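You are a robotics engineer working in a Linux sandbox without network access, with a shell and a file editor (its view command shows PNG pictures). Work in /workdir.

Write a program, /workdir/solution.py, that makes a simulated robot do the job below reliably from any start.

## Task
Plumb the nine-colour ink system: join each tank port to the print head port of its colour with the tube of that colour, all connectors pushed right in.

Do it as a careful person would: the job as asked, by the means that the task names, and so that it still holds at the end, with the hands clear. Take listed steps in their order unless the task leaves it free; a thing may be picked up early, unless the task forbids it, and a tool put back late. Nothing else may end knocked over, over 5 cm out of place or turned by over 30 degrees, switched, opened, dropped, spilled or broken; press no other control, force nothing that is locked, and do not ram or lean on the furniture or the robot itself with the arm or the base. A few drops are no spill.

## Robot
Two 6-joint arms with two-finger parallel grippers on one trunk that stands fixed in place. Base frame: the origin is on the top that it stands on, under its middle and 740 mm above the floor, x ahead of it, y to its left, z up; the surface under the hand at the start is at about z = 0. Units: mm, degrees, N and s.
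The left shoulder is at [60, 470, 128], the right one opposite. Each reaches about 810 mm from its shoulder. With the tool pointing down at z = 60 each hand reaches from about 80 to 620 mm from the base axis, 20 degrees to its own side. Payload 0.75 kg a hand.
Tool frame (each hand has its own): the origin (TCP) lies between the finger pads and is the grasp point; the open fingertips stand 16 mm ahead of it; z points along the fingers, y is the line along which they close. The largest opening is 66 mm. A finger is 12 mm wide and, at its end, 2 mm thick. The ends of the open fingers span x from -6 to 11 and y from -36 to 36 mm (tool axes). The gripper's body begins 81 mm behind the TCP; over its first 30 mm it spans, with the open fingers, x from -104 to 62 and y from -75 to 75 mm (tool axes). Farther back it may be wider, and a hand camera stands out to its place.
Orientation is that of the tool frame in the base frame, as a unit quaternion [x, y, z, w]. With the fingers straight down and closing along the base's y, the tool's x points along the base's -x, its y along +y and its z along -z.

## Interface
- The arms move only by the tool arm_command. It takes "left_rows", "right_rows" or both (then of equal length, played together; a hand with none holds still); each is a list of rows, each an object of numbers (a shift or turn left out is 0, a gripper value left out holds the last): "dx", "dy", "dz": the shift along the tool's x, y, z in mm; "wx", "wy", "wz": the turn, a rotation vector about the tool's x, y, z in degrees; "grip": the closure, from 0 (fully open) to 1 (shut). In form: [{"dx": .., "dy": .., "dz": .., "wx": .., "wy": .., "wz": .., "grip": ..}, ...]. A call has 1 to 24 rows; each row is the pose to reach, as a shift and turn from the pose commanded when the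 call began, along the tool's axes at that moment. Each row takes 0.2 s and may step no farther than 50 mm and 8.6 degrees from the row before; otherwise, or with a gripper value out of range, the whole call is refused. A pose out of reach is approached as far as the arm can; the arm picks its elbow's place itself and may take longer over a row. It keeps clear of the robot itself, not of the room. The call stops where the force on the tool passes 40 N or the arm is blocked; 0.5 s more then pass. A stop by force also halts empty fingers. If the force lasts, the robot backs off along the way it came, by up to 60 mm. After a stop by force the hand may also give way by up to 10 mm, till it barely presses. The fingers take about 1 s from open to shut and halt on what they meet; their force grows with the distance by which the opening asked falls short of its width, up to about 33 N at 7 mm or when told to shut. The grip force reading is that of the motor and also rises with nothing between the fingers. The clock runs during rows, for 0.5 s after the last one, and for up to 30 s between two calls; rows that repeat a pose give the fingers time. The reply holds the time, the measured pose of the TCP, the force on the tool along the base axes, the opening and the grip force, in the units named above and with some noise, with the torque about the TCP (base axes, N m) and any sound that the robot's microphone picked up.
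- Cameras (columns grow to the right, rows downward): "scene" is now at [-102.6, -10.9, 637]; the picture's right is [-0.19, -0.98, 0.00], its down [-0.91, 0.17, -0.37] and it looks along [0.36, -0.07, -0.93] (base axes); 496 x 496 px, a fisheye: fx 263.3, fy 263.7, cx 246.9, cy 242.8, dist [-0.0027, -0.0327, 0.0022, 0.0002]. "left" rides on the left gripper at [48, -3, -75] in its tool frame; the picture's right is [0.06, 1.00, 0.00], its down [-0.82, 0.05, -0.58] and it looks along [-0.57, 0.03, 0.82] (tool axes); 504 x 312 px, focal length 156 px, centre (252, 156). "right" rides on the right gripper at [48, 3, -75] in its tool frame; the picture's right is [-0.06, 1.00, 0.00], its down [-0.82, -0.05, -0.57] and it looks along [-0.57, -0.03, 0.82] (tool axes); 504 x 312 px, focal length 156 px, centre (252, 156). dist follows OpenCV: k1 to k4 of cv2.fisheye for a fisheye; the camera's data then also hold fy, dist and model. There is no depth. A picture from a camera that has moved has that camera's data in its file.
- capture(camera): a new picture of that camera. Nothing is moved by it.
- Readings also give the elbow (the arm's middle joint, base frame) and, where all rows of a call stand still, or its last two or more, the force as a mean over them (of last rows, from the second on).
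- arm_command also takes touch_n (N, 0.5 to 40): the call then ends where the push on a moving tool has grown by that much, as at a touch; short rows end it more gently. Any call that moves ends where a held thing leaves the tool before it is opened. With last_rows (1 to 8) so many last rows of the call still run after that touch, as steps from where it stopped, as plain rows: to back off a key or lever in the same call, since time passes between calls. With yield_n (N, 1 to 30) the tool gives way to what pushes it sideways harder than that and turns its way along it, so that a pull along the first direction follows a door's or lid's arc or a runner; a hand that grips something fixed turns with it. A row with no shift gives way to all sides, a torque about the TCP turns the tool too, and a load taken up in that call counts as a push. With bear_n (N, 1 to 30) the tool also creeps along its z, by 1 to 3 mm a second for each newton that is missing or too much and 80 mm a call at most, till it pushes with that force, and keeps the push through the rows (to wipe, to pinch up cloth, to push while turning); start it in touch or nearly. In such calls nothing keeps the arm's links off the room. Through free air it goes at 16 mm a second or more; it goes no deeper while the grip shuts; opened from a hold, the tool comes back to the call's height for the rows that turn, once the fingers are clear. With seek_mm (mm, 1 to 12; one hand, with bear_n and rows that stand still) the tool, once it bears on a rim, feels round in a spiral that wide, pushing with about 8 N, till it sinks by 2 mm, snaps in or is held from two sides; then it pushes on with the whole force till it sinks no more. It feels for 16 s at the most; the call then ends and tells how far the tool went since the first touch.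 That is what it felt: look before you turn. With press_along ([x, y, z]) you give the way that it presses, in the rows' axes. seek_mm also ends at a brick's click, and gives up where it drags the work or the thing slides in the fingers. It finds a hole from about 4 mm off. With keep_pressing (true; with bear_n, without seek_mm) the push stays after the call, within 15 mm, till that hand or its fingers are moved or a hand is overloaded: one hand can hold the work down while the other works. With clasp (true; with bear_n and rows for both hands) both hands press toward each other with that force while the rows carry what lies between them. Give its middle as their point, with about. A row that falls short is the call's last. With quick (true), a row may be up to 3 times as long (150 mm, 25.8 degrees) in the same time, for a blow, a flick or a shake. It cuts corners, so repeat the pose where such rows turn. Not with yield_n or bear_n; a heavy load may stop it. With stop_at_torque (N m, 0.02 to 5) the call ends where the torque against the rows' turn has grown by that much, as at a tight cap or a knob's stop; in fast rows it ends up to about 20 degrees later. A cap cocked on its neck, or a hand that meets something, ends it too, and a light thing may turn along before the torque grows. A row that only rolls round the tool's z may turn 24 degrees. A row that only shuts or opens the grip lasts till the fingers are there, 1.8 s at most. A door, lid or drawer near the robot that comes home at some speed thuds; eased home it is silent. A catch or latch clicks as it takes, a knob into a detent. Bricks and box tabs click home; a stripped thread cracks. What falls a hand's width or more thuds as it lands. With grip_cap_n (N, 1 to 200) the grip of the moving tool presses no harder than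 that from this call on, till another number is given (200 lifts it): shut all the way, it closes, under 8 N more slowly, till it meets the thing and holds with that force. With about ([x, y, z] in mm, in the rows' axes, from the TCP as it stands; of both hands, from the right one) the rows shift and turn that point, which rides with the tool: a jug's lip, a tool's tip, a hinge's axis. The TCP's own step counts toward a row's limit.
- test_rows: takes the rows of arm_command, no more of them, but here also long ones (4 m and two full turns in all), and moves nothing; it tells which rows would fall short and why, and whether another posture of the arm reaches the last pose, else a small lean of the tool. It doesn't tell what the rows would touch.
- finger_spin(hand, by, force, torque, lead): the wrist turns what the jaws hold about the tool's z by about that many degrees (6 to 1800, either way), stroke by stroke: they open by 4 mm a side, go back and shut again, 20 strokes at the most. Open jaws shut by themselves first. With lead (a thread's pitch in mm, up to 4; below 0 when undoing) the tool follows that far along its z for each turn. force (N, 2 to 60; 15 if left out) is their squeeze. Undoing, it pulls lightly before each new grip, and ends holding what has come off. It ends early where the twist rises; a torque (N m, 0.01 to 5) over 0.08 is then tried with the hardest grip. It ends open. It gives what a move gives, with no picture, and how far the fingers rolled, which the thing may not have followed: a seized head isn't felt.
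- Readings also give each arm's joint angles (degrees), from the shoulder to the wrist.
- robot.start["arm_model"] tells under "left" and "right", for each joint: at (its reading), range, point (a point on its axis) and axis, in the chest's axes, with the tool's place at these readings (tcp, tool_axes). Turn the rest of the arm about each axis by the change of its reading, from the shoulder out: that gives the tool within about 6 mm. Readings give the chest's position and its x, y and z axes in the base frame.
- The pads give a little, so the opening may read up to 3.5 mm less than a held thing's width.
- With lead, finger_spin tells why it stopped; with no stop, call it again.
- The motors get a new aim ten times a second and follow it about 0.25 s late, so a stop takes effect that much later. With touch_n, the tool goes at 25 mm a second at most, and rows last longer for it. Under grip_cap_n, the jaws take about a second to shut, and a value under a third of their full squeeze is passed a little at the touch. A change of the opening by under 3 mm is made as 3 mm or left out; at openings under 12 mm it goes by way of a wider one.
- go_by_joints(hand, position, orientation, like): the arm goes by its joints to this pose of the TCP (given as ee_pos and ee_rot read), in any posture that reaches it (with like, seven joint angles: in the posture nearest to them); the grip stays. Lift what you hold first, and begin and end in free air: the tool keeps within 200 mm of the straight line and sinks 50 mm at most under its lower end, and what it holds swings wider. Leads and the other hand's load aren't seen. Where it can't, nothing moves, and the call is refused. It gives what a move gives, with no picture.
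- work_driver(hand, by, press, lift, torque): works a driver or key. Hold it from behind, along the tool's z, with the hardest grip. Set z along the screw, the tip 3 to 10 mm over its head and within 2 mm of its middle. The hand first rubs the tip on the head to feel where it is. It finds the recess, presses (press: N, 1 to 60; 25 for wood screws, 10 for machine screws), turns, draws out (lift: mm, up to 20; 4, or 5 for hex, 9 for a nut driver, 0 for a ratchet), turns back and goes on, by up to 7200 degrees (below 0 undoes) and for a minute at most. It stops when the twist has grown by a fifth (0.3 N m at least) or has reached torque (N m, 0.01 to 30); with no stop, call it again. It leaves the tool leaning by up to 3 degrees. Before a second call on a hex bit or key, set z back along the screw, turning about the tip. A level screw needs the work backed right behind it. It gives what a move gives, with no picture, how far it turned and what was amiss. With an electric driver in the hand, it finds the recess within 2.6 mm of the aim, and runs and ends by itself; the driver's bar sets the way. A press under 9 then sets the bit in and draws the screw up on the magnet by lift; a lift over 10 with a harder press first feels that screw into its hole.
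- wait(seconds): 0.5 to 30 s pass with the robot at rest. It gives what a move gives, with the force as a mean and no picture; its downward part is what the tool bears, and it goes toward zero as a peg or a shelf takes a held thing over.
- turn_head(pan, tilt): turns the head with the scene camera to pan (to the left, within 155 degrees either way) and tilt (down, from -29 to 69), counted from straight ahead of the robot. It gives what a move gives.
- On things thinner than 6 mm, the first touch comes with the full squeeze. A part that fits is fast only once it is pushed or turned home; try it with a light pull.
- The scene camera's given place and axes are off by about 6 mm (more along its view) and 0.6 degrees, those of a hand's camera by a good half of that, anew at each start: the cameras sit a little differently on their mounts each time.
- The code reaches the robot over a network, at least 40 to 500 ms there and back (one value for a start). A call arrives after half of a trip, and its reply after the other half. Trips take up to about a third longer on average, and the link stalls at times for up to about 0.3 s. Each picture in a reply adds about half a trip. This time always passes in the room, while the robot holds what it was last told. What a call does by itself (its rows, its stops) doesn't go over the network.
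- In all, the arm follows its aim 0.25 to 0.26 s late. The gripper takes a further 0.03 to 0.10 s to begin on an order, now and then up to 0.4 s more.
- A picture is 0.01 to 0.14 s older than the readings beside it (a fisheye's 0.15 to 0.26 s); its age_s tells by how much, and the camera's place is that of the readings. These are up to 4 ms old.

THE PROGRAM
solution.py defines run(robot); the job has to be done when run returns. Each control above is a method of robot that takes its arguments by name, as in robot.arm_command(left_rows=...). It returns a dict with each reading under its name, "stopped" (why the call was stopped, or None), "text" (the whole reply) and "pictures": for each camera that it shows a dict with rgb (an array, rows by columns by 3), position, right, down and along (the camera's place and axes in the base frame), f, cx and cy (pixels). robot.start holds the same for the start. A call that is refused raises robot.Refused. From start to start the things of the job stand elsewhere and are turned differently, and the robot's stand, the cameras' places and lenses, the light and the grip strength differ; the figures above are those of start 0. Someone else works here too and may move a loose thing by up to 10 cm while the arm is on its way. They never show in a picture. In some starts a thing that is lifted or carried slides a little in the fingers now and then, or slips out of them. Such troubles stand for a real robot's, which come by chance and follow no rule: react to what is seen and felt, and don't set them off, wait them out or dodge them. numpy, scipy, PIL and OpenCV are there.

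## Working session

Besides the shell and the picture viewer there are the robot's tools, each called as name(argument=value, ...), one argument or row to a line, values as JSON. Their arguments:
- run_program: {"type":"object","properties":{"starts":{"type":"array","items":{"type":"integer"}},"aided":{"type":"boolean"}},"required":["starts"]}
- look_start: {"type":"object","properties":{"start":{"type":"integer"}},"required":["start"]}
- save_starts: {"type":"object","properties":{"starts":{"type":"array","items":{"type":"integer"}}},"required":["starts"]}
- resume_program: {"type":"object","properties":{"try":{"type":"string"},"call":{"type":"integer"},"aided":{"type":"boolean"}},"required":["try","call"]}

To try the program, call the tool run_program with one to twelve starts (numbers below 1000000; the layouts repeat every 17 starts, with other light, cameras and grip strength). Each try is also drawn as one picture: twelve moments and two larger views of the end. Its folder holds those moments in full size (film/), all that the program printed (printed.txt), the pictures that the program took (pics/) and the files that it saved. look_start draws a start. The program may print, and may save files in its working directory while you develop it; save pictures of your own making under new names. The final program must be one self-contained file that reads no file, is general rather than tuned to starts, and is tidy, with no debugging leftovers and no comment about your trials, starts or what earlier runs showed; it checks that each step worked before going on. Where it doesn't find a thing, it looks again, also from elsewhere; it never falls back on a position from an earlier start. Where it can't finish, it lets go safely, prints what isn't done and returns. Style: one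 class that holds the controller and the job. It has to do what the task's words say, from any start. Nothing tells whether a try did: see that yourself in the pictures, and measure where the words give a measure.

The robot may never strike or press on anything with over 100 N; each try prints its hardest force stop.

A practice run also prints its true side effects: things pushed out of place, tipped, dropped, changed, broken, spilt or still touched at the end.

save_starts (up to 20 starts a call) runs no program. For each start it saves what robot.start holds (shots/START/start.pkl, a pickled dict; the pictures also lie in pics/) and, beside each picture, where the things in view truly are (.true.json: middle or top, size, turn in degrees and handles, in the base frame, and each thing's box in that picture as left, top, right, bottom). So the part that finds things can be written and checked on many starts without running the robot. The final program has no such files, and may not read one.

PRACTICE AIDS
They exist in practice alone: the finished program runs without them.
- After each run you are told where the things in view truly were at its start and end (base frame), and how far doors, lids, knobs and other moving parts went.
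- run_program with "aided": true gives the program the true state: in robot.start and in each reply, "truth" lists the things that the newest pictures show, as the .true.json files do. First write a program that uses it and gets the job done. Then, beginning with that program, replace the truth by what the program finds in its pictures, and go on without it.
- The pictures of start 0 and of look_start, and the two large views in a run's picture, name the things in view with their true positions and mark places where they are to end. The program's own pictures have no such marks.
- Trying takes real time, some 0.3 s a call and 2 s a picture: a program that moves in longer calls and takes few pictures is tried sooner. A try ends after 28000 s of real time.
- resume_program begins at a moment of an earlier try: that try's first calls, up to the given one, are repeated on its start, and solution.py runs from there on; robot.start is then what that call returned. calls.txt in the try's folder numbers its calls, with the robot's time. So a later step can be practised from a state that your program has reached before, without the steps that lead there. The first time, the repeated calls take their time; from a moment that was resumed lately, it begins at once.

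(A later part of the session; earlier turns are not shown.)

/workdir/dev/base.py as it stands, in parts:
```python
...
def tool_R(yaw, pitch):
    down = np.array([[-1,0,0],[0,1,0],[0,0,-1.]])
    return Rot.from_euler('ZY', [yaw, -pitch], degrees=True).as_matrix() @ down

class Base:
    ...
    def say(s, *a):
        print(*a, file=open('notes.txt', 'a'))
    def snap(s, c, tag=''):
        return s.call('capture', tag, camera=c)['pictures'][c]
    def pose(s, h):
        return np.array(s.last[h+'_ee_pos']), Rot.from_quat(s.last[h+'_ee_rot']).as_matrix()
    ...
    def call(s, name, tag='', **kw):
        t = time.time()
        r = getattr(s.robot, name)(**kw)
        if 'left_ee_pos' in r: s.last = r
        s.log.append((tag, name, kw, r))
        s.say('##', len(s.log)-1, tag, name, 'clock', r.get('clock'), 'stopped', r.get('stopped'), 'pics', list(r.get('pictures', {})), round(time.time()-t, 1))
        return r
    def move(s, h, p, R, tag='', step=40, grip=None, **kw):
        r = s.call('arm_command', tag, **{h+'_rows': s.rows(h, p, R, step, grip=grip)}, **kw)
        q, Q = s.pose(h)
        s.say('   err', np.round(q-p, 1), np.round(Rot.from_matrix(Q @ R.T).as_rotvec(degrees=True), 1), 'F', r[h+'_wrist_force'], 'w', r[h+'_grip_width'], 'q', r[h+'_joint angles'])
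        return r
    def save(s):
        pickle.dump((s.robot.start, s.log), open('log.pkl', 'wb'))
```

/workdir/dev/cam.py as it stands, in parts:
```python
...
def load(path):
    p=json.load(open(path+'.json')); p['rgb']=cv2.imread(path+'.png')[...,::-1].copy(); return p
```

View /workdir/pics/a.png

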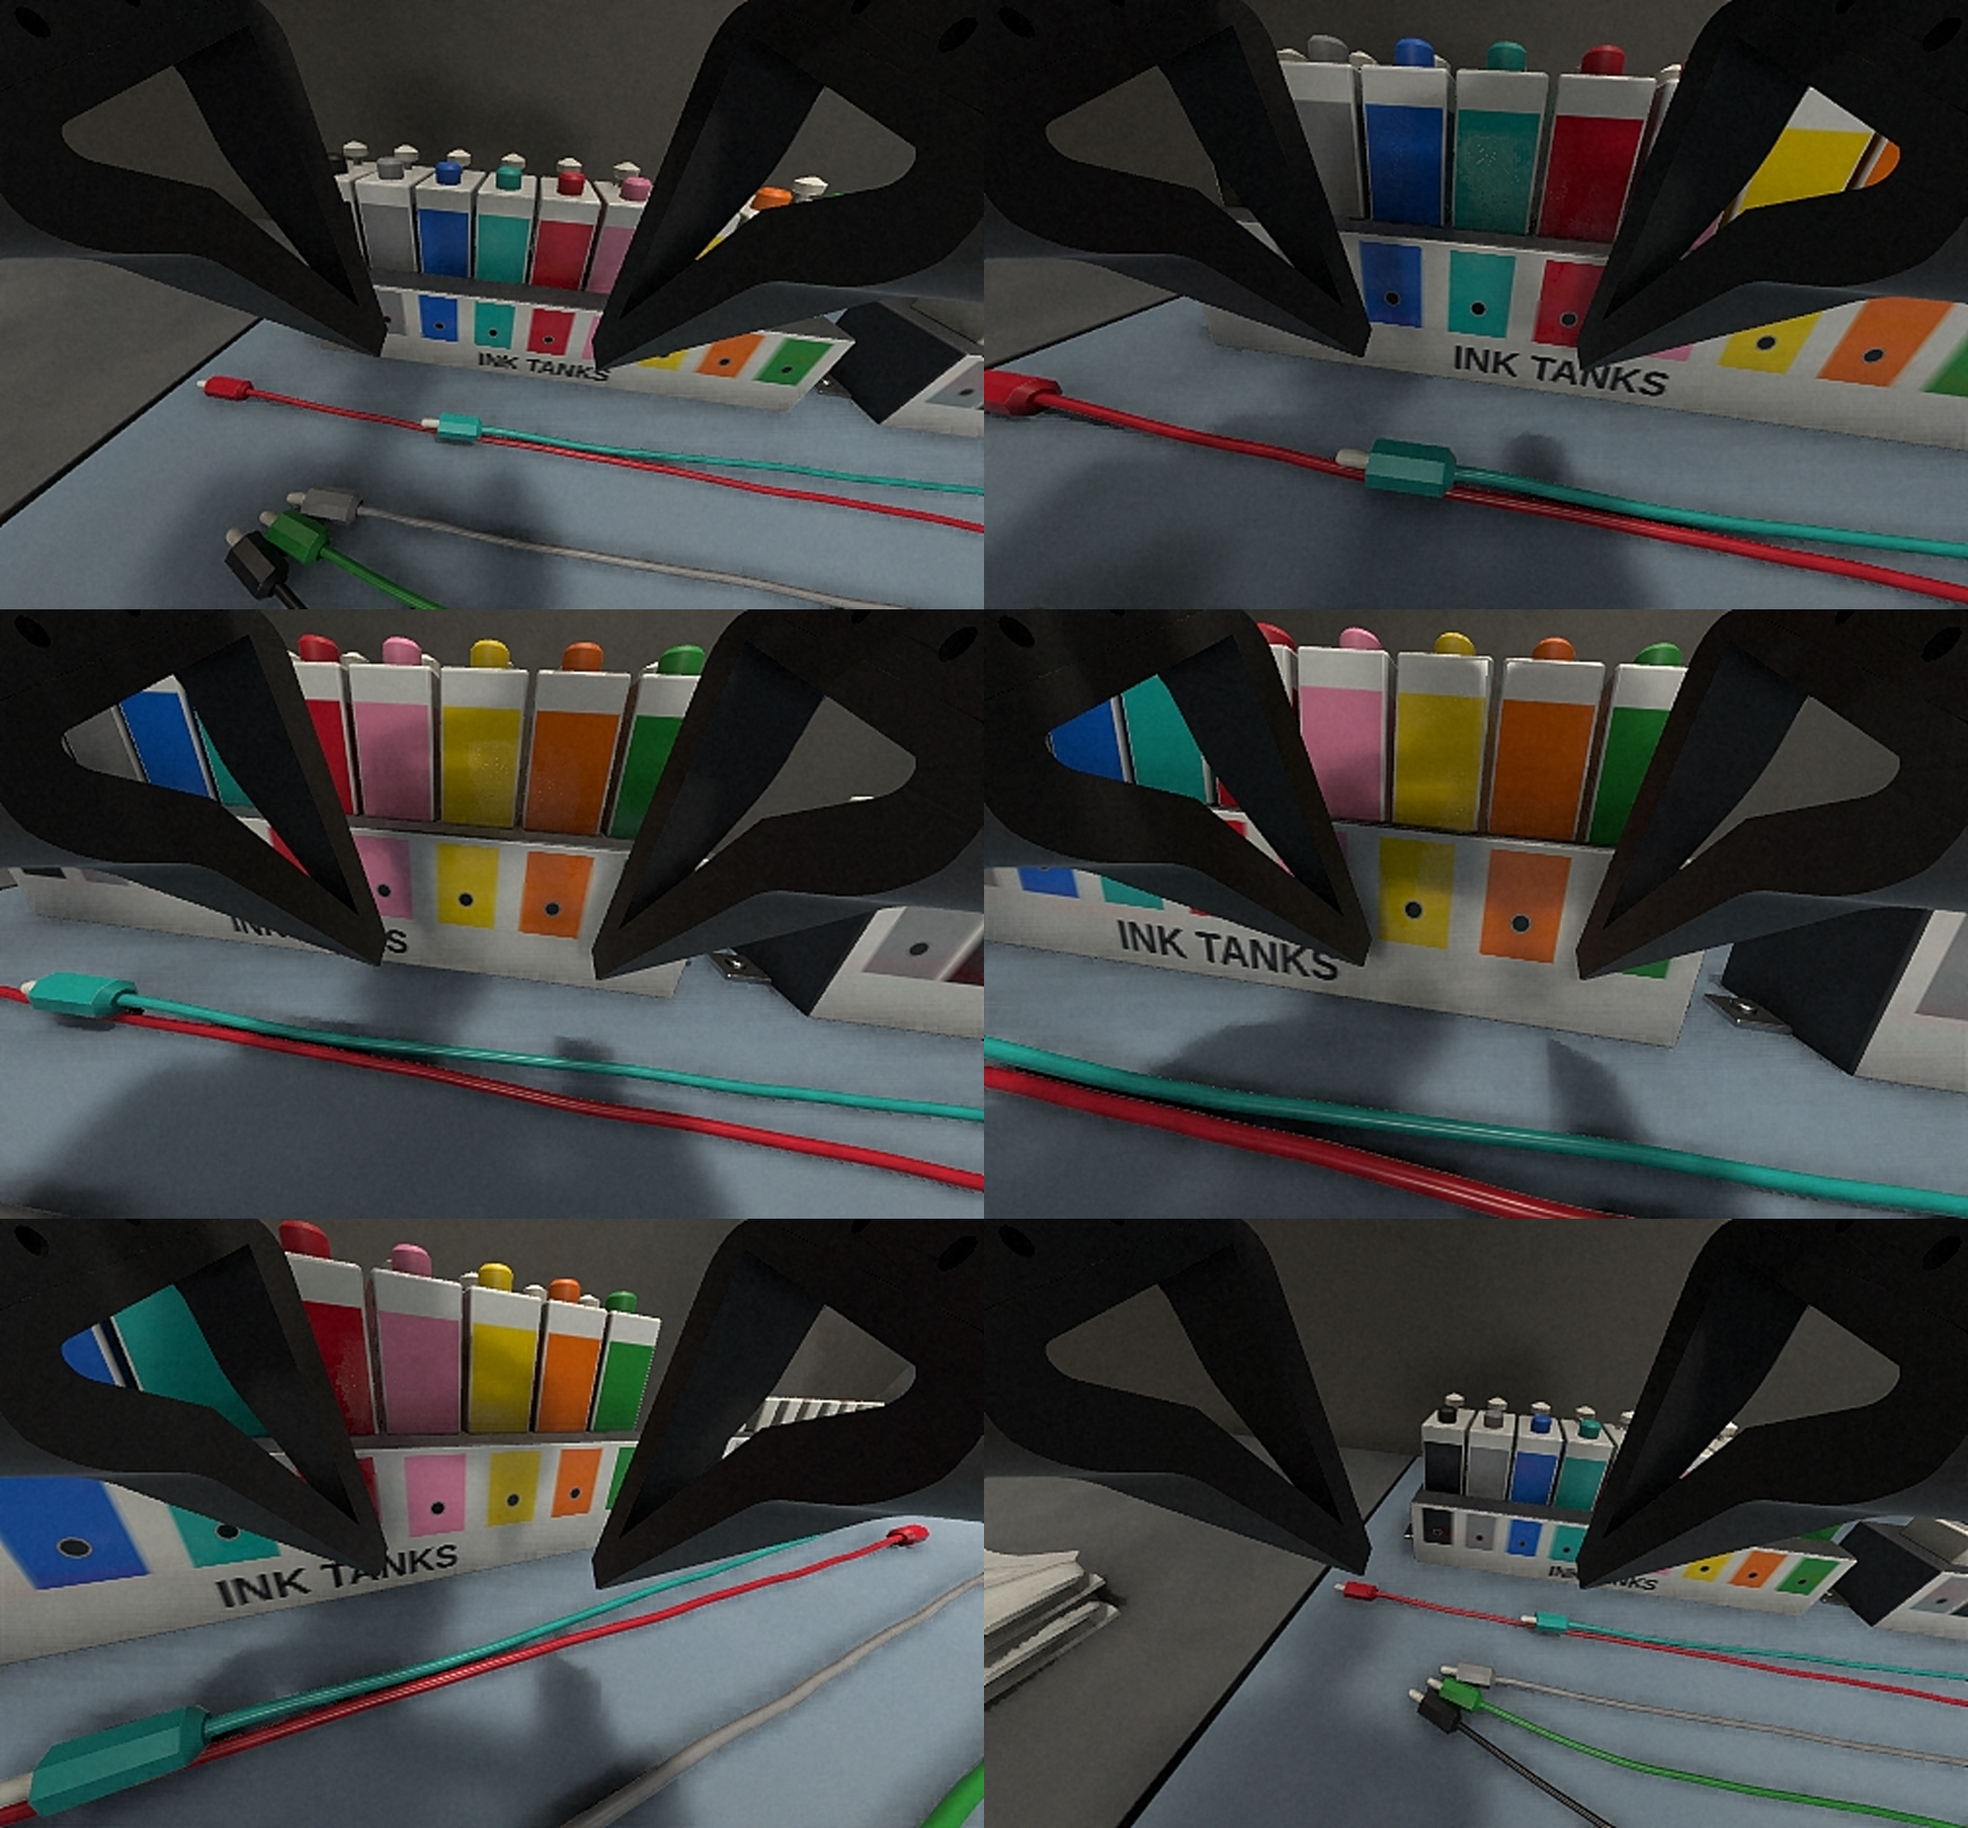

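View /workdir/pics/b.png

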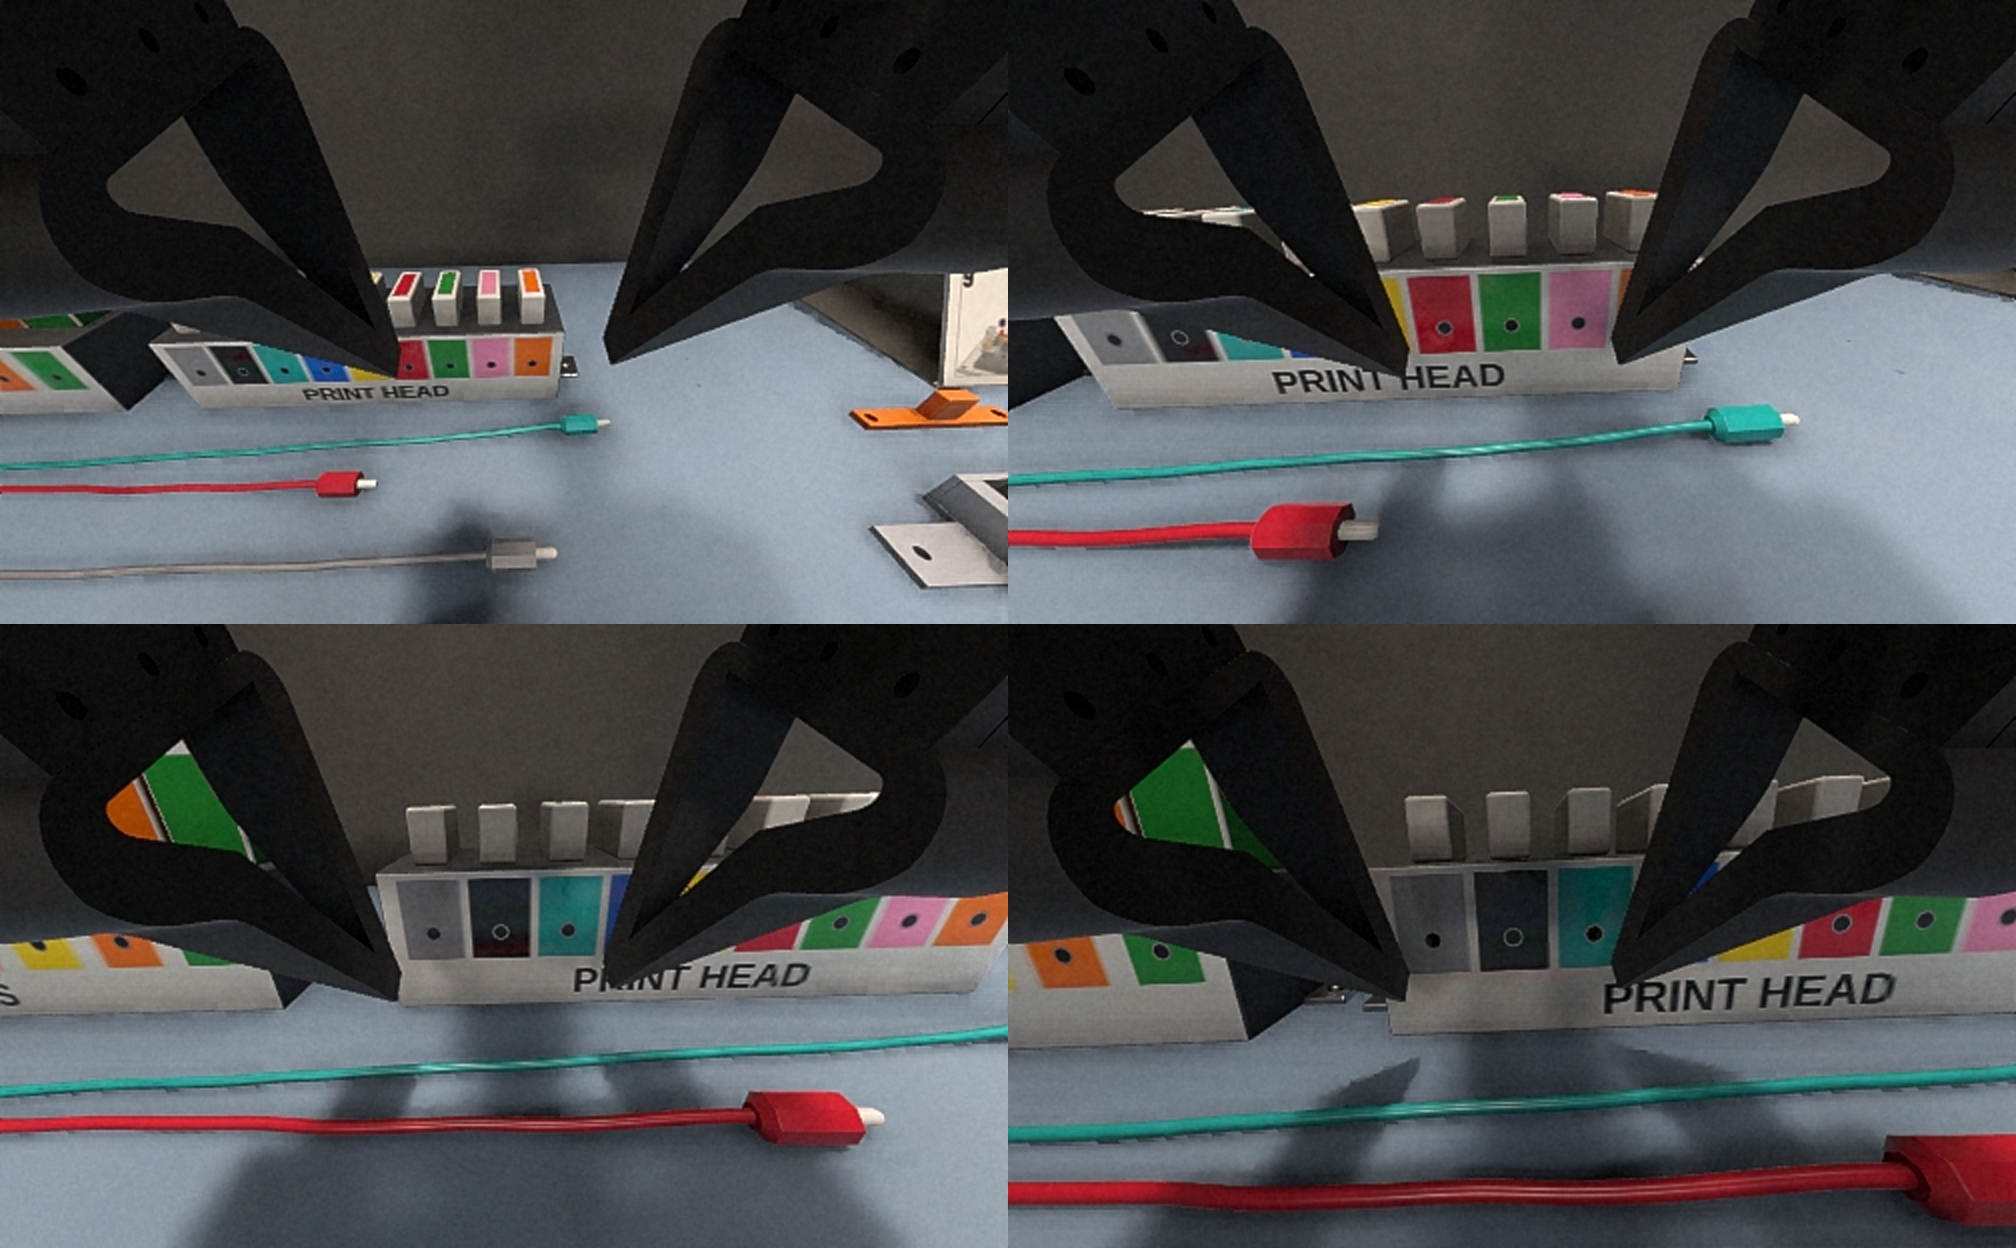

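```bash
cd /workdir; python3 -c "
import pickle
st,log=pickle.load(open('runs/003_start0/log.pkl','rb'))
for tag,name,kw,r in log:
    t=r.get('truth')
    if name=='capture':
        print(len(t),[ (x['name']) for x in (t if isinstance(t,list) else t['things']) if 'tube' not in x['name']])
print(log[7][3]['truth'])
print(log[6][3].get('truth')==log[5][3].get('truth'))
"
```

```text
16 []
16 []
16 []
16 []
16 []
16 []
16 []
16 []
16 []
16 []
[{'name': 'yellow ink tube', 'centre': [183.0, 65.0, 3.0], 'corners': [[214.0, -209.0, 6.0], [152.0, 339.0, 6.0], [152.0, 339.0, 6.0], [214.0, -209.0, 6.0]], 'top_z': 7.0}, {'name': 'yellow tube connector', 'centre': [150.0, 356.0, 6.0], 'size': [14.0, 14.0, 36.0], 'yaw': 6.0, 'tilt': 90, 'foot_top_z': [-3.0, 16.0]}, {'name': 'yellow tube connector', 'centre': [215.0, -226.0, 6.0], 'size': [14.0, 14.0, 36.0], 'yaw': 6.0, 'tilt': 90, 'foot_top_z': [-3.0, 16.0]}, {'name': 'blue ink tube', 'centre': [237.0, 171.0, 3.0], 'corners': [[233.0, -105.0, 6.0], [241.0, 447.0, 6.0], [241.0, 447.0, 6.0], [233.0, -105.0, 6.0]], 'top_z': 7.0}, {'name': 'blue tube connector', 'centre': [241.0, 464.0, 6.0], 'size': [14.0, 14.0, 36.0], 'yaw': -1.0, 'tilt': 90, 'foot_top_z': [-3.0, 16.0]}, {'name': 'blue tube connector', 'centre': [233.0, -122.0, 6.0], 'size': [14.0, 14.0, 36.0], 'yaw': -1.0, 'tilt': 90, 'foot_top_z': [-3.0, 16.0]}, {'name': 'orange ink tube', 'centre': [278.0, 75.0, 3.0], 'corners': [[279.0, -201.0, 6.0], [276.0, 351.0, 6.0], [276.0, 351.0, 6.0], [279.0, -201.0, 6.0]], 'top_z': 7.0}, {'name': 'orange tube connector', 'centre': [276.0, 368.0, 6.0], 'size': [14.0, 14.0, 36.0], 'yaw': 0.0, 'tilt': 90, 'foot_top_z': [-3.0, 16.0]}, {'name': 'orange tube connector', 'centre': [279.0, -218.0, 6.0], 'size': [14.0, 14.0, 36.0], 'yaw': 0.0, 'tilt':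 90, 'foot_top_z': [-3.0, 16.0]}, {'name': 'black ink tube', 'centre': [310.0, 134.0, 3.0], 'corners': [[360.0, 402.0, 6.0], [360.0, 402.0, 6.0], [300.0, -141.0, 6.0], [300.0, -141.0, 6.0]], 'top_z': 7.0}, {'name': 'black tube connector', 'centre': [366.0, 418.0, 6.0], 'size': [14.0, 14.0, 36.0], 'yaw': -22.0, 'tilt': 90, 'foot_top_z': [-3.0, 16.0]}, {'name': 'black tube connector', 'centre': [300.0, -158.0, 6.0], 'size': [14.0, 14.0, 36.0], 'yaw': 0.0, 'tilt': 90, 'foot_top_z': [-3.0, 16.0]}, {'name': 'pink ink tube', 'centre': [306.0, 186.0, 3.0], 'corners': [[318.0, -90.0, 6.0], [285.0, 461.0, 6.0], [285.0, 461.0, 6.0], [318.0, -90.0, 6.0]], 'top_z': 7.0}, {'name': 'pink tube connector', 'centre': [283.0, 478.0, 6.0], 'size': [14.0, 14.0, 36.0], 'yaw': 5.0, 'tilt': 90, 'foot_top_z': [-3.0, 16.0]}, {'name': 'pink tube connector', 'centre': [318.0, -107.0, 6.0], 'size': [14.0, 14.0, 36.0], 'yaw': 2.0, 'tilt': 90, 'foot_top_z': [-3.0, 16.0]}, {'name': 'green ink tube', 'centre': [357.0, 117.0, 3.0], 'corners': [[355.0, -159.0, 6.0], [373.0, 391.0, 6.0], [373.0, 391.0, 6.0], [355.0, -159.0, 6.0]], 'top_z': 7.0}]
True
```

View /workdir/runs/003_start0/film.png

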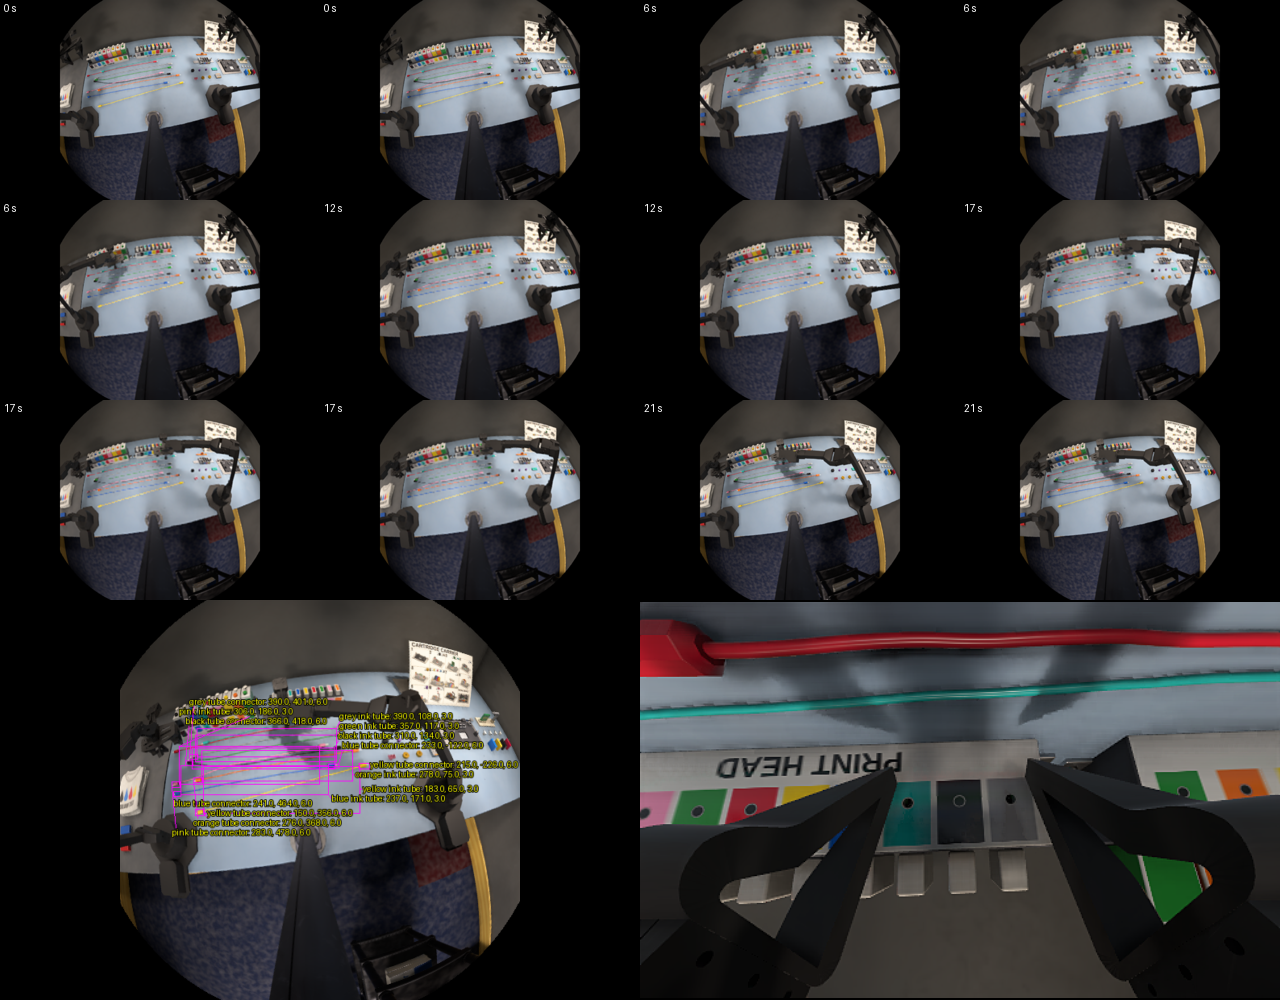

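```bash
cd /workdir; python3 -c "
import pickle,numpy as np
from scipy.spatial.transform import Rotation as R
np.set_printoptions(precision=2,suppress=True)
for i in range(17):
    d=pickle.load(open(f'shots/{i}/start.pkl','rb'))
    o=[]
    for h in ['left','right']:
        Rt=R.from_quat(d[h+'_ee_rot']).as_matrix(); p=d['pictures'][h]
        o+= [Rt.T@(p['position']-d[h+'_ee_pos']), Rt.T@p['along'], Rt.T@p['right']]
    print(i,*o)
"
cat dev/base.py > solution.py; cat >> solution.py <<'E'

def run(robot):
    b = Base(robot)
    try:
        b.call('turn_head', pan=150, tilt=-25)
        b.snap('scene')
        b.move('right', [300,-470,326], tool_R(-60, 40))
        b.snap('right')
        for h, p, y, a in [('left',[470,330,60],0,45),('left',[470,200,60],0,45),('right',[470,-150,60],0,45),('right',[470,-30,60],0,45)]:
            b.move(h, p, tool_R(y, a))
            r = b.call('capture', camera=h)
            b.say([t['name'] for t in r['truth']])
            b.say([t for t in r['truth'] if 'tube' not in t['name']])
        b.move('right', [400,-200,150], tool_R(0, 25))
        b.move('left', [450,300,45], tool_R(0, 25))
        b.move('left', [450,300,45], tool_R(0, 25))
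        for ax in ('dx', 'dy', 'dz'):
            for d in [0, 1,1,1,1,1,1,-1,-1,-1,-1,-1,-1,-1,-1,-1,-1,-1,-1,3,3]:
                p0, R0 = b.pose('left')
                r = robot.arm_command(left_rows=[{ax: float(d)}]); b.last = r
                p1, R1 = b.pose('left')
                b.say(ax, d, np.round(R0.T@(p1-p0), 1), r['left_wrist_force'], r['left_joint angles'], r['clock'])
    finally:
        b.save()
E
```

```text
0 [ 47.24  -3.56 -73.84] [-0.57  0.03  0.82] [0.06 1.   0.  ] [ 48.61   3.7  -74.51] [-0.57 -0.04  0.82] [-0.06  1.    0.  ]
1 [ 46.94  -3.46 -73.84] [-0.57  0.03  0.82] [0.06 1.   0.  ] [ 48.88   3.45 -74.51] [-0.57 -0.03  0.82] [-0.06  1.   -0.  ]
2 [ 46.78  -2.06 -72.54] [-0.57  0.03  0.82] [0.06 1.   0.  ] [ 48.4    2.16 -74.11] [-0.57 -0.04  0.82] [-0.06  1.    0.  ]
3 [ 48.19  -1.96 -73.83] [-0.57  0.04  0.82] [ 0.06  1.   -0.  ] [ 47.79   2.14 -74.12] [-0.57 -0.03  0.82] [-0.06  1.   -0.  ]
4 [ 47.34  -3.6  -73.83] [-0.57  0.03  0.82] [0.06 1.   0.  ] [ 48.43   3.54 -74.42] [-0.57 -0.03  0.82] [-0.06  1.   -0.  ]
5 [ 47.19  -3.44 -74.02] [-0.57  0.04  0.82] [ 0.06  1.   -0.  ] [ 48.58   3.24 -74.21] [-0.57 -0.03  0.82] [-0.06  1.   -0.  ]
6 [ 48.14  -2.15 -74.03] [-0.57  0.03  0.82] [ 0.06  1.   -0.  ] [ 48.14   2.24 -74.22] [-0.57 -0.03  0.82] [-0.06  1.   -0.  ]
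7 [ 47.15  -2.65 -74.04] [-0.57  0.03  0.82] [0.06 1.   0.  ] [ 48.74   2.89 -74.31] [-0.57 -0.04  0.82] [-0.06  1.    0.  ]
8 [ 47.29  -1.9  -73.62] [-0.57  0.03  0.82] [0.06 1.   0.  ] [ 48.49   2.19 -74.21] [-0.58 -0.04  0.82] [-0.06  1.   -0.  ]
9 [ 47.8   -1.76 -74.03] [-0.57  0.03  0.82] [0.06 1.   0.  ] [ 48.23   2.09 -74.21] [-0.57 -0.04  0.82] [-0.06  1.    0.  ]
10 [ 47.69  -4.1  -74.14] [-0.57  0.04  0.82] [ 0.06  1.   -0.  ] [ 47.91   3.86 -74.33] [-0.57 -0.03  0.82] [-0.06  1.   -0.  ]
11 [ 47.75  -3.85 -74.12] [-0.57  0.03  0.82] [0.06 1.   0.  ] [ 47.78   3.74 -74.53] [-0.57 -0.03  0.82] [-0.06  1.   -0.  ]
12 [ 48.45  -2.01 -74.12] [-0.58  0.03  0.82] [0.06 1.   0.  ] [ 47.84   2.44 -74.42] [-0.57 -0.03  0.82] [-0.06  1.   -0.  ]
13 [ 48.55  -3.51 -74.02] [-0.57  0.03  0.82] [ 0.06  1.   -0.  ] [ 47.88   3.74 -74.13] [-0.57 -0.03  0.82] [-0.06  1.   -0.  ]
14 [ 48.24  -4.   -74.03] [-0.57  0.03  0.82] [ 0.06  1.   -0.  ] [ 47.53   3.74 -74.52] [-0.57 -0.03  0.82] [-0.06  1.   -0.  ]
15 [ 47.19  -3.45 -74.03] [-0.57  0.03  0.82] [0.06 1.   0.  ] [ 46.78   3.25 -72.32] [-0.57 -0.04  0.82] [-0.06  1.    0.  ]
16 [ 48.24  -3.66 -73.84] [-0.57  0.03  0.82] [ 0.06  1.   -0.  ] [ 47.53   3.44 -74.21] [-0.57 -0.04  0.82] [-0.06  1.    0.  ]
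```

run_program(
  starts=[0],
  aided=true,
)

```text
start 0: the program ran to its end; ended at 86 s after 78 calls; force stops 0; side effects: none; picture: runs/004_start0/film.png
truly, at the start (base frame, mm): yellow ink tube middle [183.0, 65.0, 3.0]; yellow tube connector middle [150.0, 356.0, 6.0], turned 6.0 degrees; yellow tube connector middle [215.0, -226.0, 6.0], turned 6.0 degrees; blue ink tube middle [237.0, 171.0, 3.0]; blue tube connector middle [241.0, 464.0, 6.0], turned -1.0 degrees; blue tube connector middle [233.0, -122.0, 6.0], turned -1.0 degrees; orange ink tube middle [278.0, 75.0, 3.0]; orange tube connector middle [276.0, 368.0, 6.0], turned 0.0 degrees; orange tube connector middle [279.0, -218.0, 6.0], turned 0.0 degrees; black ink tube middle [310.0, 134.0, 3.0]; black tube connector middle [366.0, 418.0, 6.0], turned -22.0 degrees; black tube connector middle [300.0, -158.0, 6.0], turned 0.0 degrees; pink ink tube middle [306.0, 186.0, 3.0]; pink tube connector middle [283.0, 478.0, 6.0], turned 5.0 degrees; pink tube connector middle [318.0, -107.0, 6.0], turned 2.0 degrees; green ink tube middle [357.0, 117.0, 3.0]
truly, at the end (base frame, mm): grey ink tube middle [390.0, 108.0, 3.0]; grey tube connector middle [390.0, -185.0, 6.0], turned 0.0 degrees; red ink tube middle [437.0, 212.0, 3.0]; red tube connector middle [429.0, -81.0, 6.0], turned -2.0 degrees; teal ink tube middle [453.0, 57.0, 3.0]; teal tube connector middle [466.0, -236.0, 6.0], turned 3.0 degrees; cartridge cradle middle [385.0, -475.0, 31.0], turned -90.0 degrees; orange clamp bar middle [465.0, -490.0, 14.0], turned -90.0 degrees
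```

```bash
cd /workdir; cat $(ls -d runs/*|tail -1)/notes.txt | grep -v '^##' | cut -c1-1200
```

```text
   err [-1.2  0.6  3.4] [ 0.7 -0.8  0.3] F [0.8, -0.5, 3.4] w 65.9 q [32.4, -28.3, 0.0, 106.2, -40.4, 99.8, 84.5]
   err [ 2.4 -0.6  6.8] [-0.6 -0.2  0.5] F [0.6, -1.7, 2.3] w 65.9 q [27.4, 6.4, 0.0, 128.6, -80.8, 19.3, 101.0]
['red ink tube', 'teal ink tube', 'teal tube connector', 'cartridge cradle', 'orange clamp bar']
[{'name': 'cartridge cradle', 'centre': [385.0, -475.0, 31.0], 'size': [196.0, 56.0, 62.0], 'yaw': -90.0, 'tilt': 0, 'foot_top_z': [0.0, 62.0]}, {'name': 'orange clamp bar', 'centre': [465.0, -490.0, 14.0], 'size': [108.0, 14.0, 28.0], 'yaw': -90.0, 'tilt': 0, 'foot_top_z': [0.0, 28.0]}]
   err [-3.5  4.3 -7.3] [ 0.4  0.3 -0.3] F [-4.0, 5.6, 0.7] w 65.9 q [45.0, 18.5, 0.0, 113.0, -67.7, 32.5, 98.9]
['red ink tube', 'teal ink tube', 'cartridge cradle', 'orange clamp bar']
[{'name': 'cartridge cradle', 'centre': [385.0, -475.0, 31.0], 'size': [196.0, 56.0, 62.0], 'yaw': -90.0, 'tilt': 0, 'foot_top_z': [0.0, 62.0]}, {'name': 'orange clamp bar', 'centre': [465.0, -490.0, 14.0], 'size': [108.0, 14.0, 28.0], 'yaw': -90.0, 'tilt': 0, 'foot_top_z': [0.0, 28.0]}]
   err [-2.4 -8.4 -7.2] [-1.   0.6 -0.5] F [-4.5, -5.1, 1.5] w 65.9 q [49.7, 23.9, 0.0, 103.6, -61.1, 38.6, 95.1]
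['red ink tube', 'red tube connector', 'teal ink tube', 'teal tube connector']
[]
   err [ 1.  -0.2 -1.8] [-0.3  0.2  0.1] F [-5.2, -8.5, 1.0] w 65.9 q [58.4, 40.6, 0.0, 72.4, -49.6, 52.0, 84.6]
['red ink tube', 'red tube connector', 'teal ink tube']
[]
   err [ 2.6  7.7 -9.8] [-0.5 -0.1  0.3] F [4.6, 5.1, -0.4] w 65.9 q [47.2, 7.1, 0.0, 101.8, -22.4, 55.9, 56.9]
   err [ 1.4 -3.  -9.6] [ 1.   0.6 -0.5] F [5.7, -3.5, -4.1] w 65.9 q [29.6, 12.6, 0.0, 116.9, -24.2, 31.7, 47.5]
   err [-1.7  1.4 -0.4] [-0.1  0.4  0.3] F [5.3, -3.8, -2.0] w 65.9 q [28.9, 10.5, 0.0, 117.8, -22.3, 31.8, 46.0]
dx 0 [ 0.1  0.4 -0.3] [5.9, -3.8, -2.0] [28.8, 10.4, 0.0, 117.9, -22.3, 31.8, 46.0] 23.0
dx 1 [0.4 0.4 0.2] [6.6, -4.5, -1.0] [28.8, 10.4, 0.0, 118.0, -22.3, 31.8, 46.0] 24.0
dx 1 [1.  0.4 0.2] [6.5, -3.6, -0.5] [28.8, 10.3, 0.0, 118.2, -22.3, 31.7, 46.1] 25.0
dx 1 [ 1.2  0.7 -0.2] [6.7, -2.5, -1.0] [28.9, 10.2, 0.0, 118.5, -22.5, 31.6, 46.5] 26.1
dx 1 [1.1 0.5 0.4] [6.3, -2.7, -0.9] [28.9, 10.1, 0.0, 118.8, -22.7, 31.4, 46.6] 27.0
dx 1 [ 0.4  0.3 -0.7] [5.7, -3.5, -1.3] [28.9, 9.9, 0.0, 118.9, -22.7, 31.4, 46.6] 28.0
dx 1 [ 0.8 -0.8  0.2] [5.7, -3.3, -1.2] [29.0, 9.9, 0.0, 119.1, -23.0, 31.2, 47.1] 29.0
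dx -1 [ 0.2  0.  -0.1] [4.2, -2.5, -1.4] [29.0, 9.9, 0.0, 119.2, -23.0, 31.1, 47.1] 30.0
dx -1 [ 0.1 -0.2 -0.1] [2.0, -1.7, -2.4] [29.1, 9.9, 0.0, 119.2, -22.9, 31.1, 46.9] 31.0
dx -1 [ 0.  -0.2 -0.2] [-0.1, -0.2, -2.7] [29.0, 9.8, 0.0, 119.2, -22.7, 31.1, 46.7] 32.0
dx -1 [-0.2 -0.  -0.5] [-1.4, -0.5, -3.2] [29.0, 9.8, 0.0, 119.1, -22.7, 31.2, 46.6] 33.0
dx -1 [-1.2  0.1 -0.1] [-2.0, 1.4, -4.1] [28.9, 9.8, 0.0, 119.0, -22.5, 31.2, 46.3] 34.1
dx -1 [-0.7 -0.1 -0.3] [-1.5, 1.6, -3.2] [28.9, 9.8, 0.0, 118.9, -22.4, 31.3, 46.3] 35.1
dx -1 [-1.   0.1 -0.4] [-2.2, 0.5, -2.8] [28.8, 9.8, 0.0, 118.7, -22.2, 31.5, 46.0] 36.1
dx -1 [-1.3  0.3 -0.4] [-2.5, 2.5, -2.8] [28.7, 9.8, 0.0, 118.5, -22.0, 31.6, 45.7] 37.1
dx -1 [-1.5  0.1 -0.7] [-2.4, 2.1, -2.4] [28.6, 9.7, 0.0, 118.2, -21.9, 31.7, 45.4] 38.2
dx -1 [-1.8 -0.7 -0.8] [-3.7, 1.1, -1.9] [28.6, 9.7, 0.0, 118.0, -21.9, 31.8, 45.4] 39.2
dx -1 [-1.1  0.3 -0.3] [-2.7, 1.5, -2.3] [28.5, 9.7, 0.0, 117.8, -21.7, 31.9, 45.1] 40.2
dx -1 [-1.8 -0.6 -0.8] [-3.8, 1.7, -2.9] [28.5, 9.7, 0.0, 117.5, -21.6, 32.0, 45.0] 41.2
dx 3 [-0.4  0.1 -0.1] [1.8, -2.0, -0.1] [28.5, 9.7, 0.0, 117.5, -21.7, 32.0, 45.2] 42.3
dx 3 [2.1 0.1 0.7] [4.3, -1.5, 0.6] [28.6, 9.7, 0.0, 117.8, -22.1, 31.9, 45.9] 43.3
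dy 0 [0.4 0.1 0.1] [4.4, -1.5, 0.1] [28.7, 9.7, 0.0, 117.9, -22.1, 31.9, 45.9] 44.3
dy 1 [0.9 0.  0.3] [3.6, -3.0, 0.4] [28.7, 9.7, 0.0, 118.0, -22.1, 31.7, 45.9] 45.3
dy 1 [0.9 0.3 0.5] [4.1, -4.0, -0.3] [28.6, 9.7, 0.0, 118.2, -22.1, 31.7, 45.9] 46.3
dy 1 [0.  1.7 0.3] [4.5, -4.1, 0.0] [28.5, 9.7, 0.0, 118.3, -22.1, 31.7, 45.6] 47.2
dy 1 [-0.3  0.5  0.1] [4.7, -3.2, 0.3] [28.4, 9.6, 0.0, 118.3, -22.1, 31.6, 45.5] 48.2
dy 1 [1.1 1.  0.5] [4.7, -2.7, -0.8] [28.2, 9.6, 0.0, 118.5, -22.0, 31.5, 45.3] 49.2
dy 1 [-0.5  1.6  0.1] [5.4, -3.4, -0.9] [28.0, 9.6, 0.0, 118.5, -21.9, 31.4, 45.0] 50.2
dy -1 [ 0.1  0.1 -0. ] [5.3, -3.3, -1.0] [28.0, 9.6, 0.0, 118.6, -21.9, 31.4, 45.0] 51.2
dy -1 [0.1 0.  0. ] [3.7, -1.6, -0.8] [28.0, 9.6, 0.0, 118.6, -21.9, 31.4, 45.1] 52.3
dy -1 [ 0.6 -1.2 -0.3] [1.3, 0.2, -1.4] [28.2, 9.5, 0.0, 118.6, -21.9, 31.4, 45.3] 53.2
dy -1 [-0.  -0.1 -0.1] [1.3, -0.4, -1.6] [28.2, 9.5, 0.0, 118.6, -21.9, 31.4, 45.3] 54.3
dy -1 [ 0.2 -1.2 -0.3] [1.8, 0.6, -1.8] [28.4, 9.5, 0.0, 118.6, -22.0, 31.4, 45.5] 55.2
dy -1 [ 0.5 -1.5 -0.3] [-1.4, 1.2, -1.8] [28.6, 9.5, 0.0, 118.6, -22.1, 31.5, 45.8] 56.3
dy -1 [-0.2 -0.2 -0.2] [-2.4, 2.1, -2.2] [28.6, 9.5, 0.0, 118.5, -22.1, 31.5, 45.8] 57.2
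dy -1 [ 0.  -1.9 -0.4] [-2.5, 1.5, -1.7] [28.9, 9.5, 0.0, 118.5, -22.3, 31.5, 46.3] 58.2
dy -1 [ 0.3 -0.6 -0.3] [-4.3, 2.9, -2.2] [29.0, 9.5, 0.0, 118.5, -22.3, 31.6, 46.3] 59.3
dy -1 [-0.2 -0.5 -0.2] [-3.4, 1.7, -2.3] [29.1, 9.5, 0.0, 118.4, -22.3, 31.7, 46.4] 60.3
dy -1 [-1.  -1.5 -0.7] [-4.1, 2.3, -1.3] [29.3, 9.5, 0.0, 118.2, -22.4, 31.7, 46.7] 61.3
dy -1 [ 0.2 -0.8 -0.4] [-3.7, 3.7, -1.2] [29.4, 9.5, 0.0, 118.1, -22.5, 31.8, 46.8] 62.4
dy 3 [-0.5  0.5  0. ] [-0.2, -0.5, -1.3] [29.3, 9.5, 0.0, 118.1, -22.5, 31.8, 46.6] 63.4
dy 3 [-1.   2.7  0.7] [1.1, -0.8, 0.1] [28.9, 9.5, 0.0, 118.1, -22.3, 31.8, 46.1] 64.4
dz 0 [0. 0. 0.] [1.3, -1.5, 0.0] [28.9, 9.5, 0.0, 118.1, -22.3, 31.8, 46.1] 65.4
dz 1 [-0.1 -0.   0. ] [0.1, -0.3, 1.5] [28.9, 9.5, 0.0, 118.1, -22.3, 31.7, 46.1] 66.4
dz 1 [-0.3 -0.3  0. ] [1.0, -1.0, 1.8] [28.8, 9.5, 0.0, 118.1, -22.3, 31.6, 46.1] 67.5
dz 1 [-0.1  0.1  0. ] [0.1, -1.2, 0.7] [28.8, 9.5, 0.0, 118.1, -22.3, 31.6, 46.1] 68.5
dz 1 [-0.7  0.3 -0. ] [-1.5, -0.3, 1.7] [28.7, 9.5, 0.0, 118.1, -22.3, 31.3, 46.1] 69.5
dz 1 [-0.7 -0.   0.4] [-0.6, 0.7, 1.6] [28.7, 9.5, 0.0, 118.1, -22.4, 31.2, 46.1] 70.5
dz 1 [-0.2 -0.1  0.5] [-3.7, 1.4, 2.6] [28.7, 9.6, 0.0, 118.1, -22.5, 31.0, 46.2] 71.5
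dz -1 [-0.   0.   0.1] [-1.2, 1.1, 2.2] [28.7, 9.6, 0.0, 118.1, -22.5, 31.0, 46.2] 72.5
dz -1 [ 0.   0.1 -0.1] [0.7, 0.0, 1.3] [28.6, 9.6, 0.0, 118.1, -22.5, 31.0, 46.2] 73.6
dz -1 [0.1 0.1 0.2] [0.9, -0.4, 0.1] [28.6, 9.6, 0.0, 118.2, -22.5, 31.0, 46.2] 74.7
dz -1 [0.1 0.  0. ] [0.1, -0.1, -0.4] [28.6, 9.6, 0.0, 118.2, -22.5, 31.0, 46.2] 75.8
dz -1 [ 0.8  0.5 -0.2] [2.9, -1.2, -0.9] [28.6, 9.6, 0.0, 118.2, -22.4, 31.2, 46.1] 76.8
dz -1 [ 0.5  0.2 -0. ] [2.0, -1.1, -1.4] [28.7, 9.6, 0.0, 118.2, -22.4, 31.4, 46.1] 77.8
dz -1 [0.7 0.  0.1] [3.1, -1.0, -1.5] [28.7, 9.6, 0.0, 118.2, -22.3, 31.5, 46.1] 78.8
dz -1 [ 0.8  0.3 -0. ] [1.7, -0.7, -2.6] [28.7, 9.6, 0.0, 118.2, -22.2, 31.7, 46.1] 79.8
dz -1 [ 0.6  0.1 -0.2] [3.1, -1.5, -3.4] [28.7, 9.6, 0.0, 118.3, -22.0, 31.9, 45.8] 80.8
dz -1 [ 0.4  0.2 -0.2] [4.0, -1.9, -2.4] [28.7, 9.5, 0.0, 118.3, -21.9, 32.0, 45.7] 81.9
dz -1 [ 0.1 -0.2 -0.1] [4.7, -2.7, -2.5] [28.8, 9.5, 0.0, 118.3, -21.9, 32.0, 45.7] 82.9
dz -1 [ 0.6 -0.1 -0.5] [3.9, -1.6, -3.8] [28.9, 9.4, 0.0, 118.3, -21.9, 32.2, 45.7] 84.0
dz 3 [ 0.  -0.  -0.1] [2.3, -2.2, -1.2] [28.9, 9.4, 0.0, 118.3, -21.9, 32.2, 45.7] 85.0
dz 3 [-1.1 -0.5 -0.3] [0.9, -0.6, -0.3] [28.9, 9.4, 0.0, 118.3, -22.1, 31.9, 45.8] 86.0
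```

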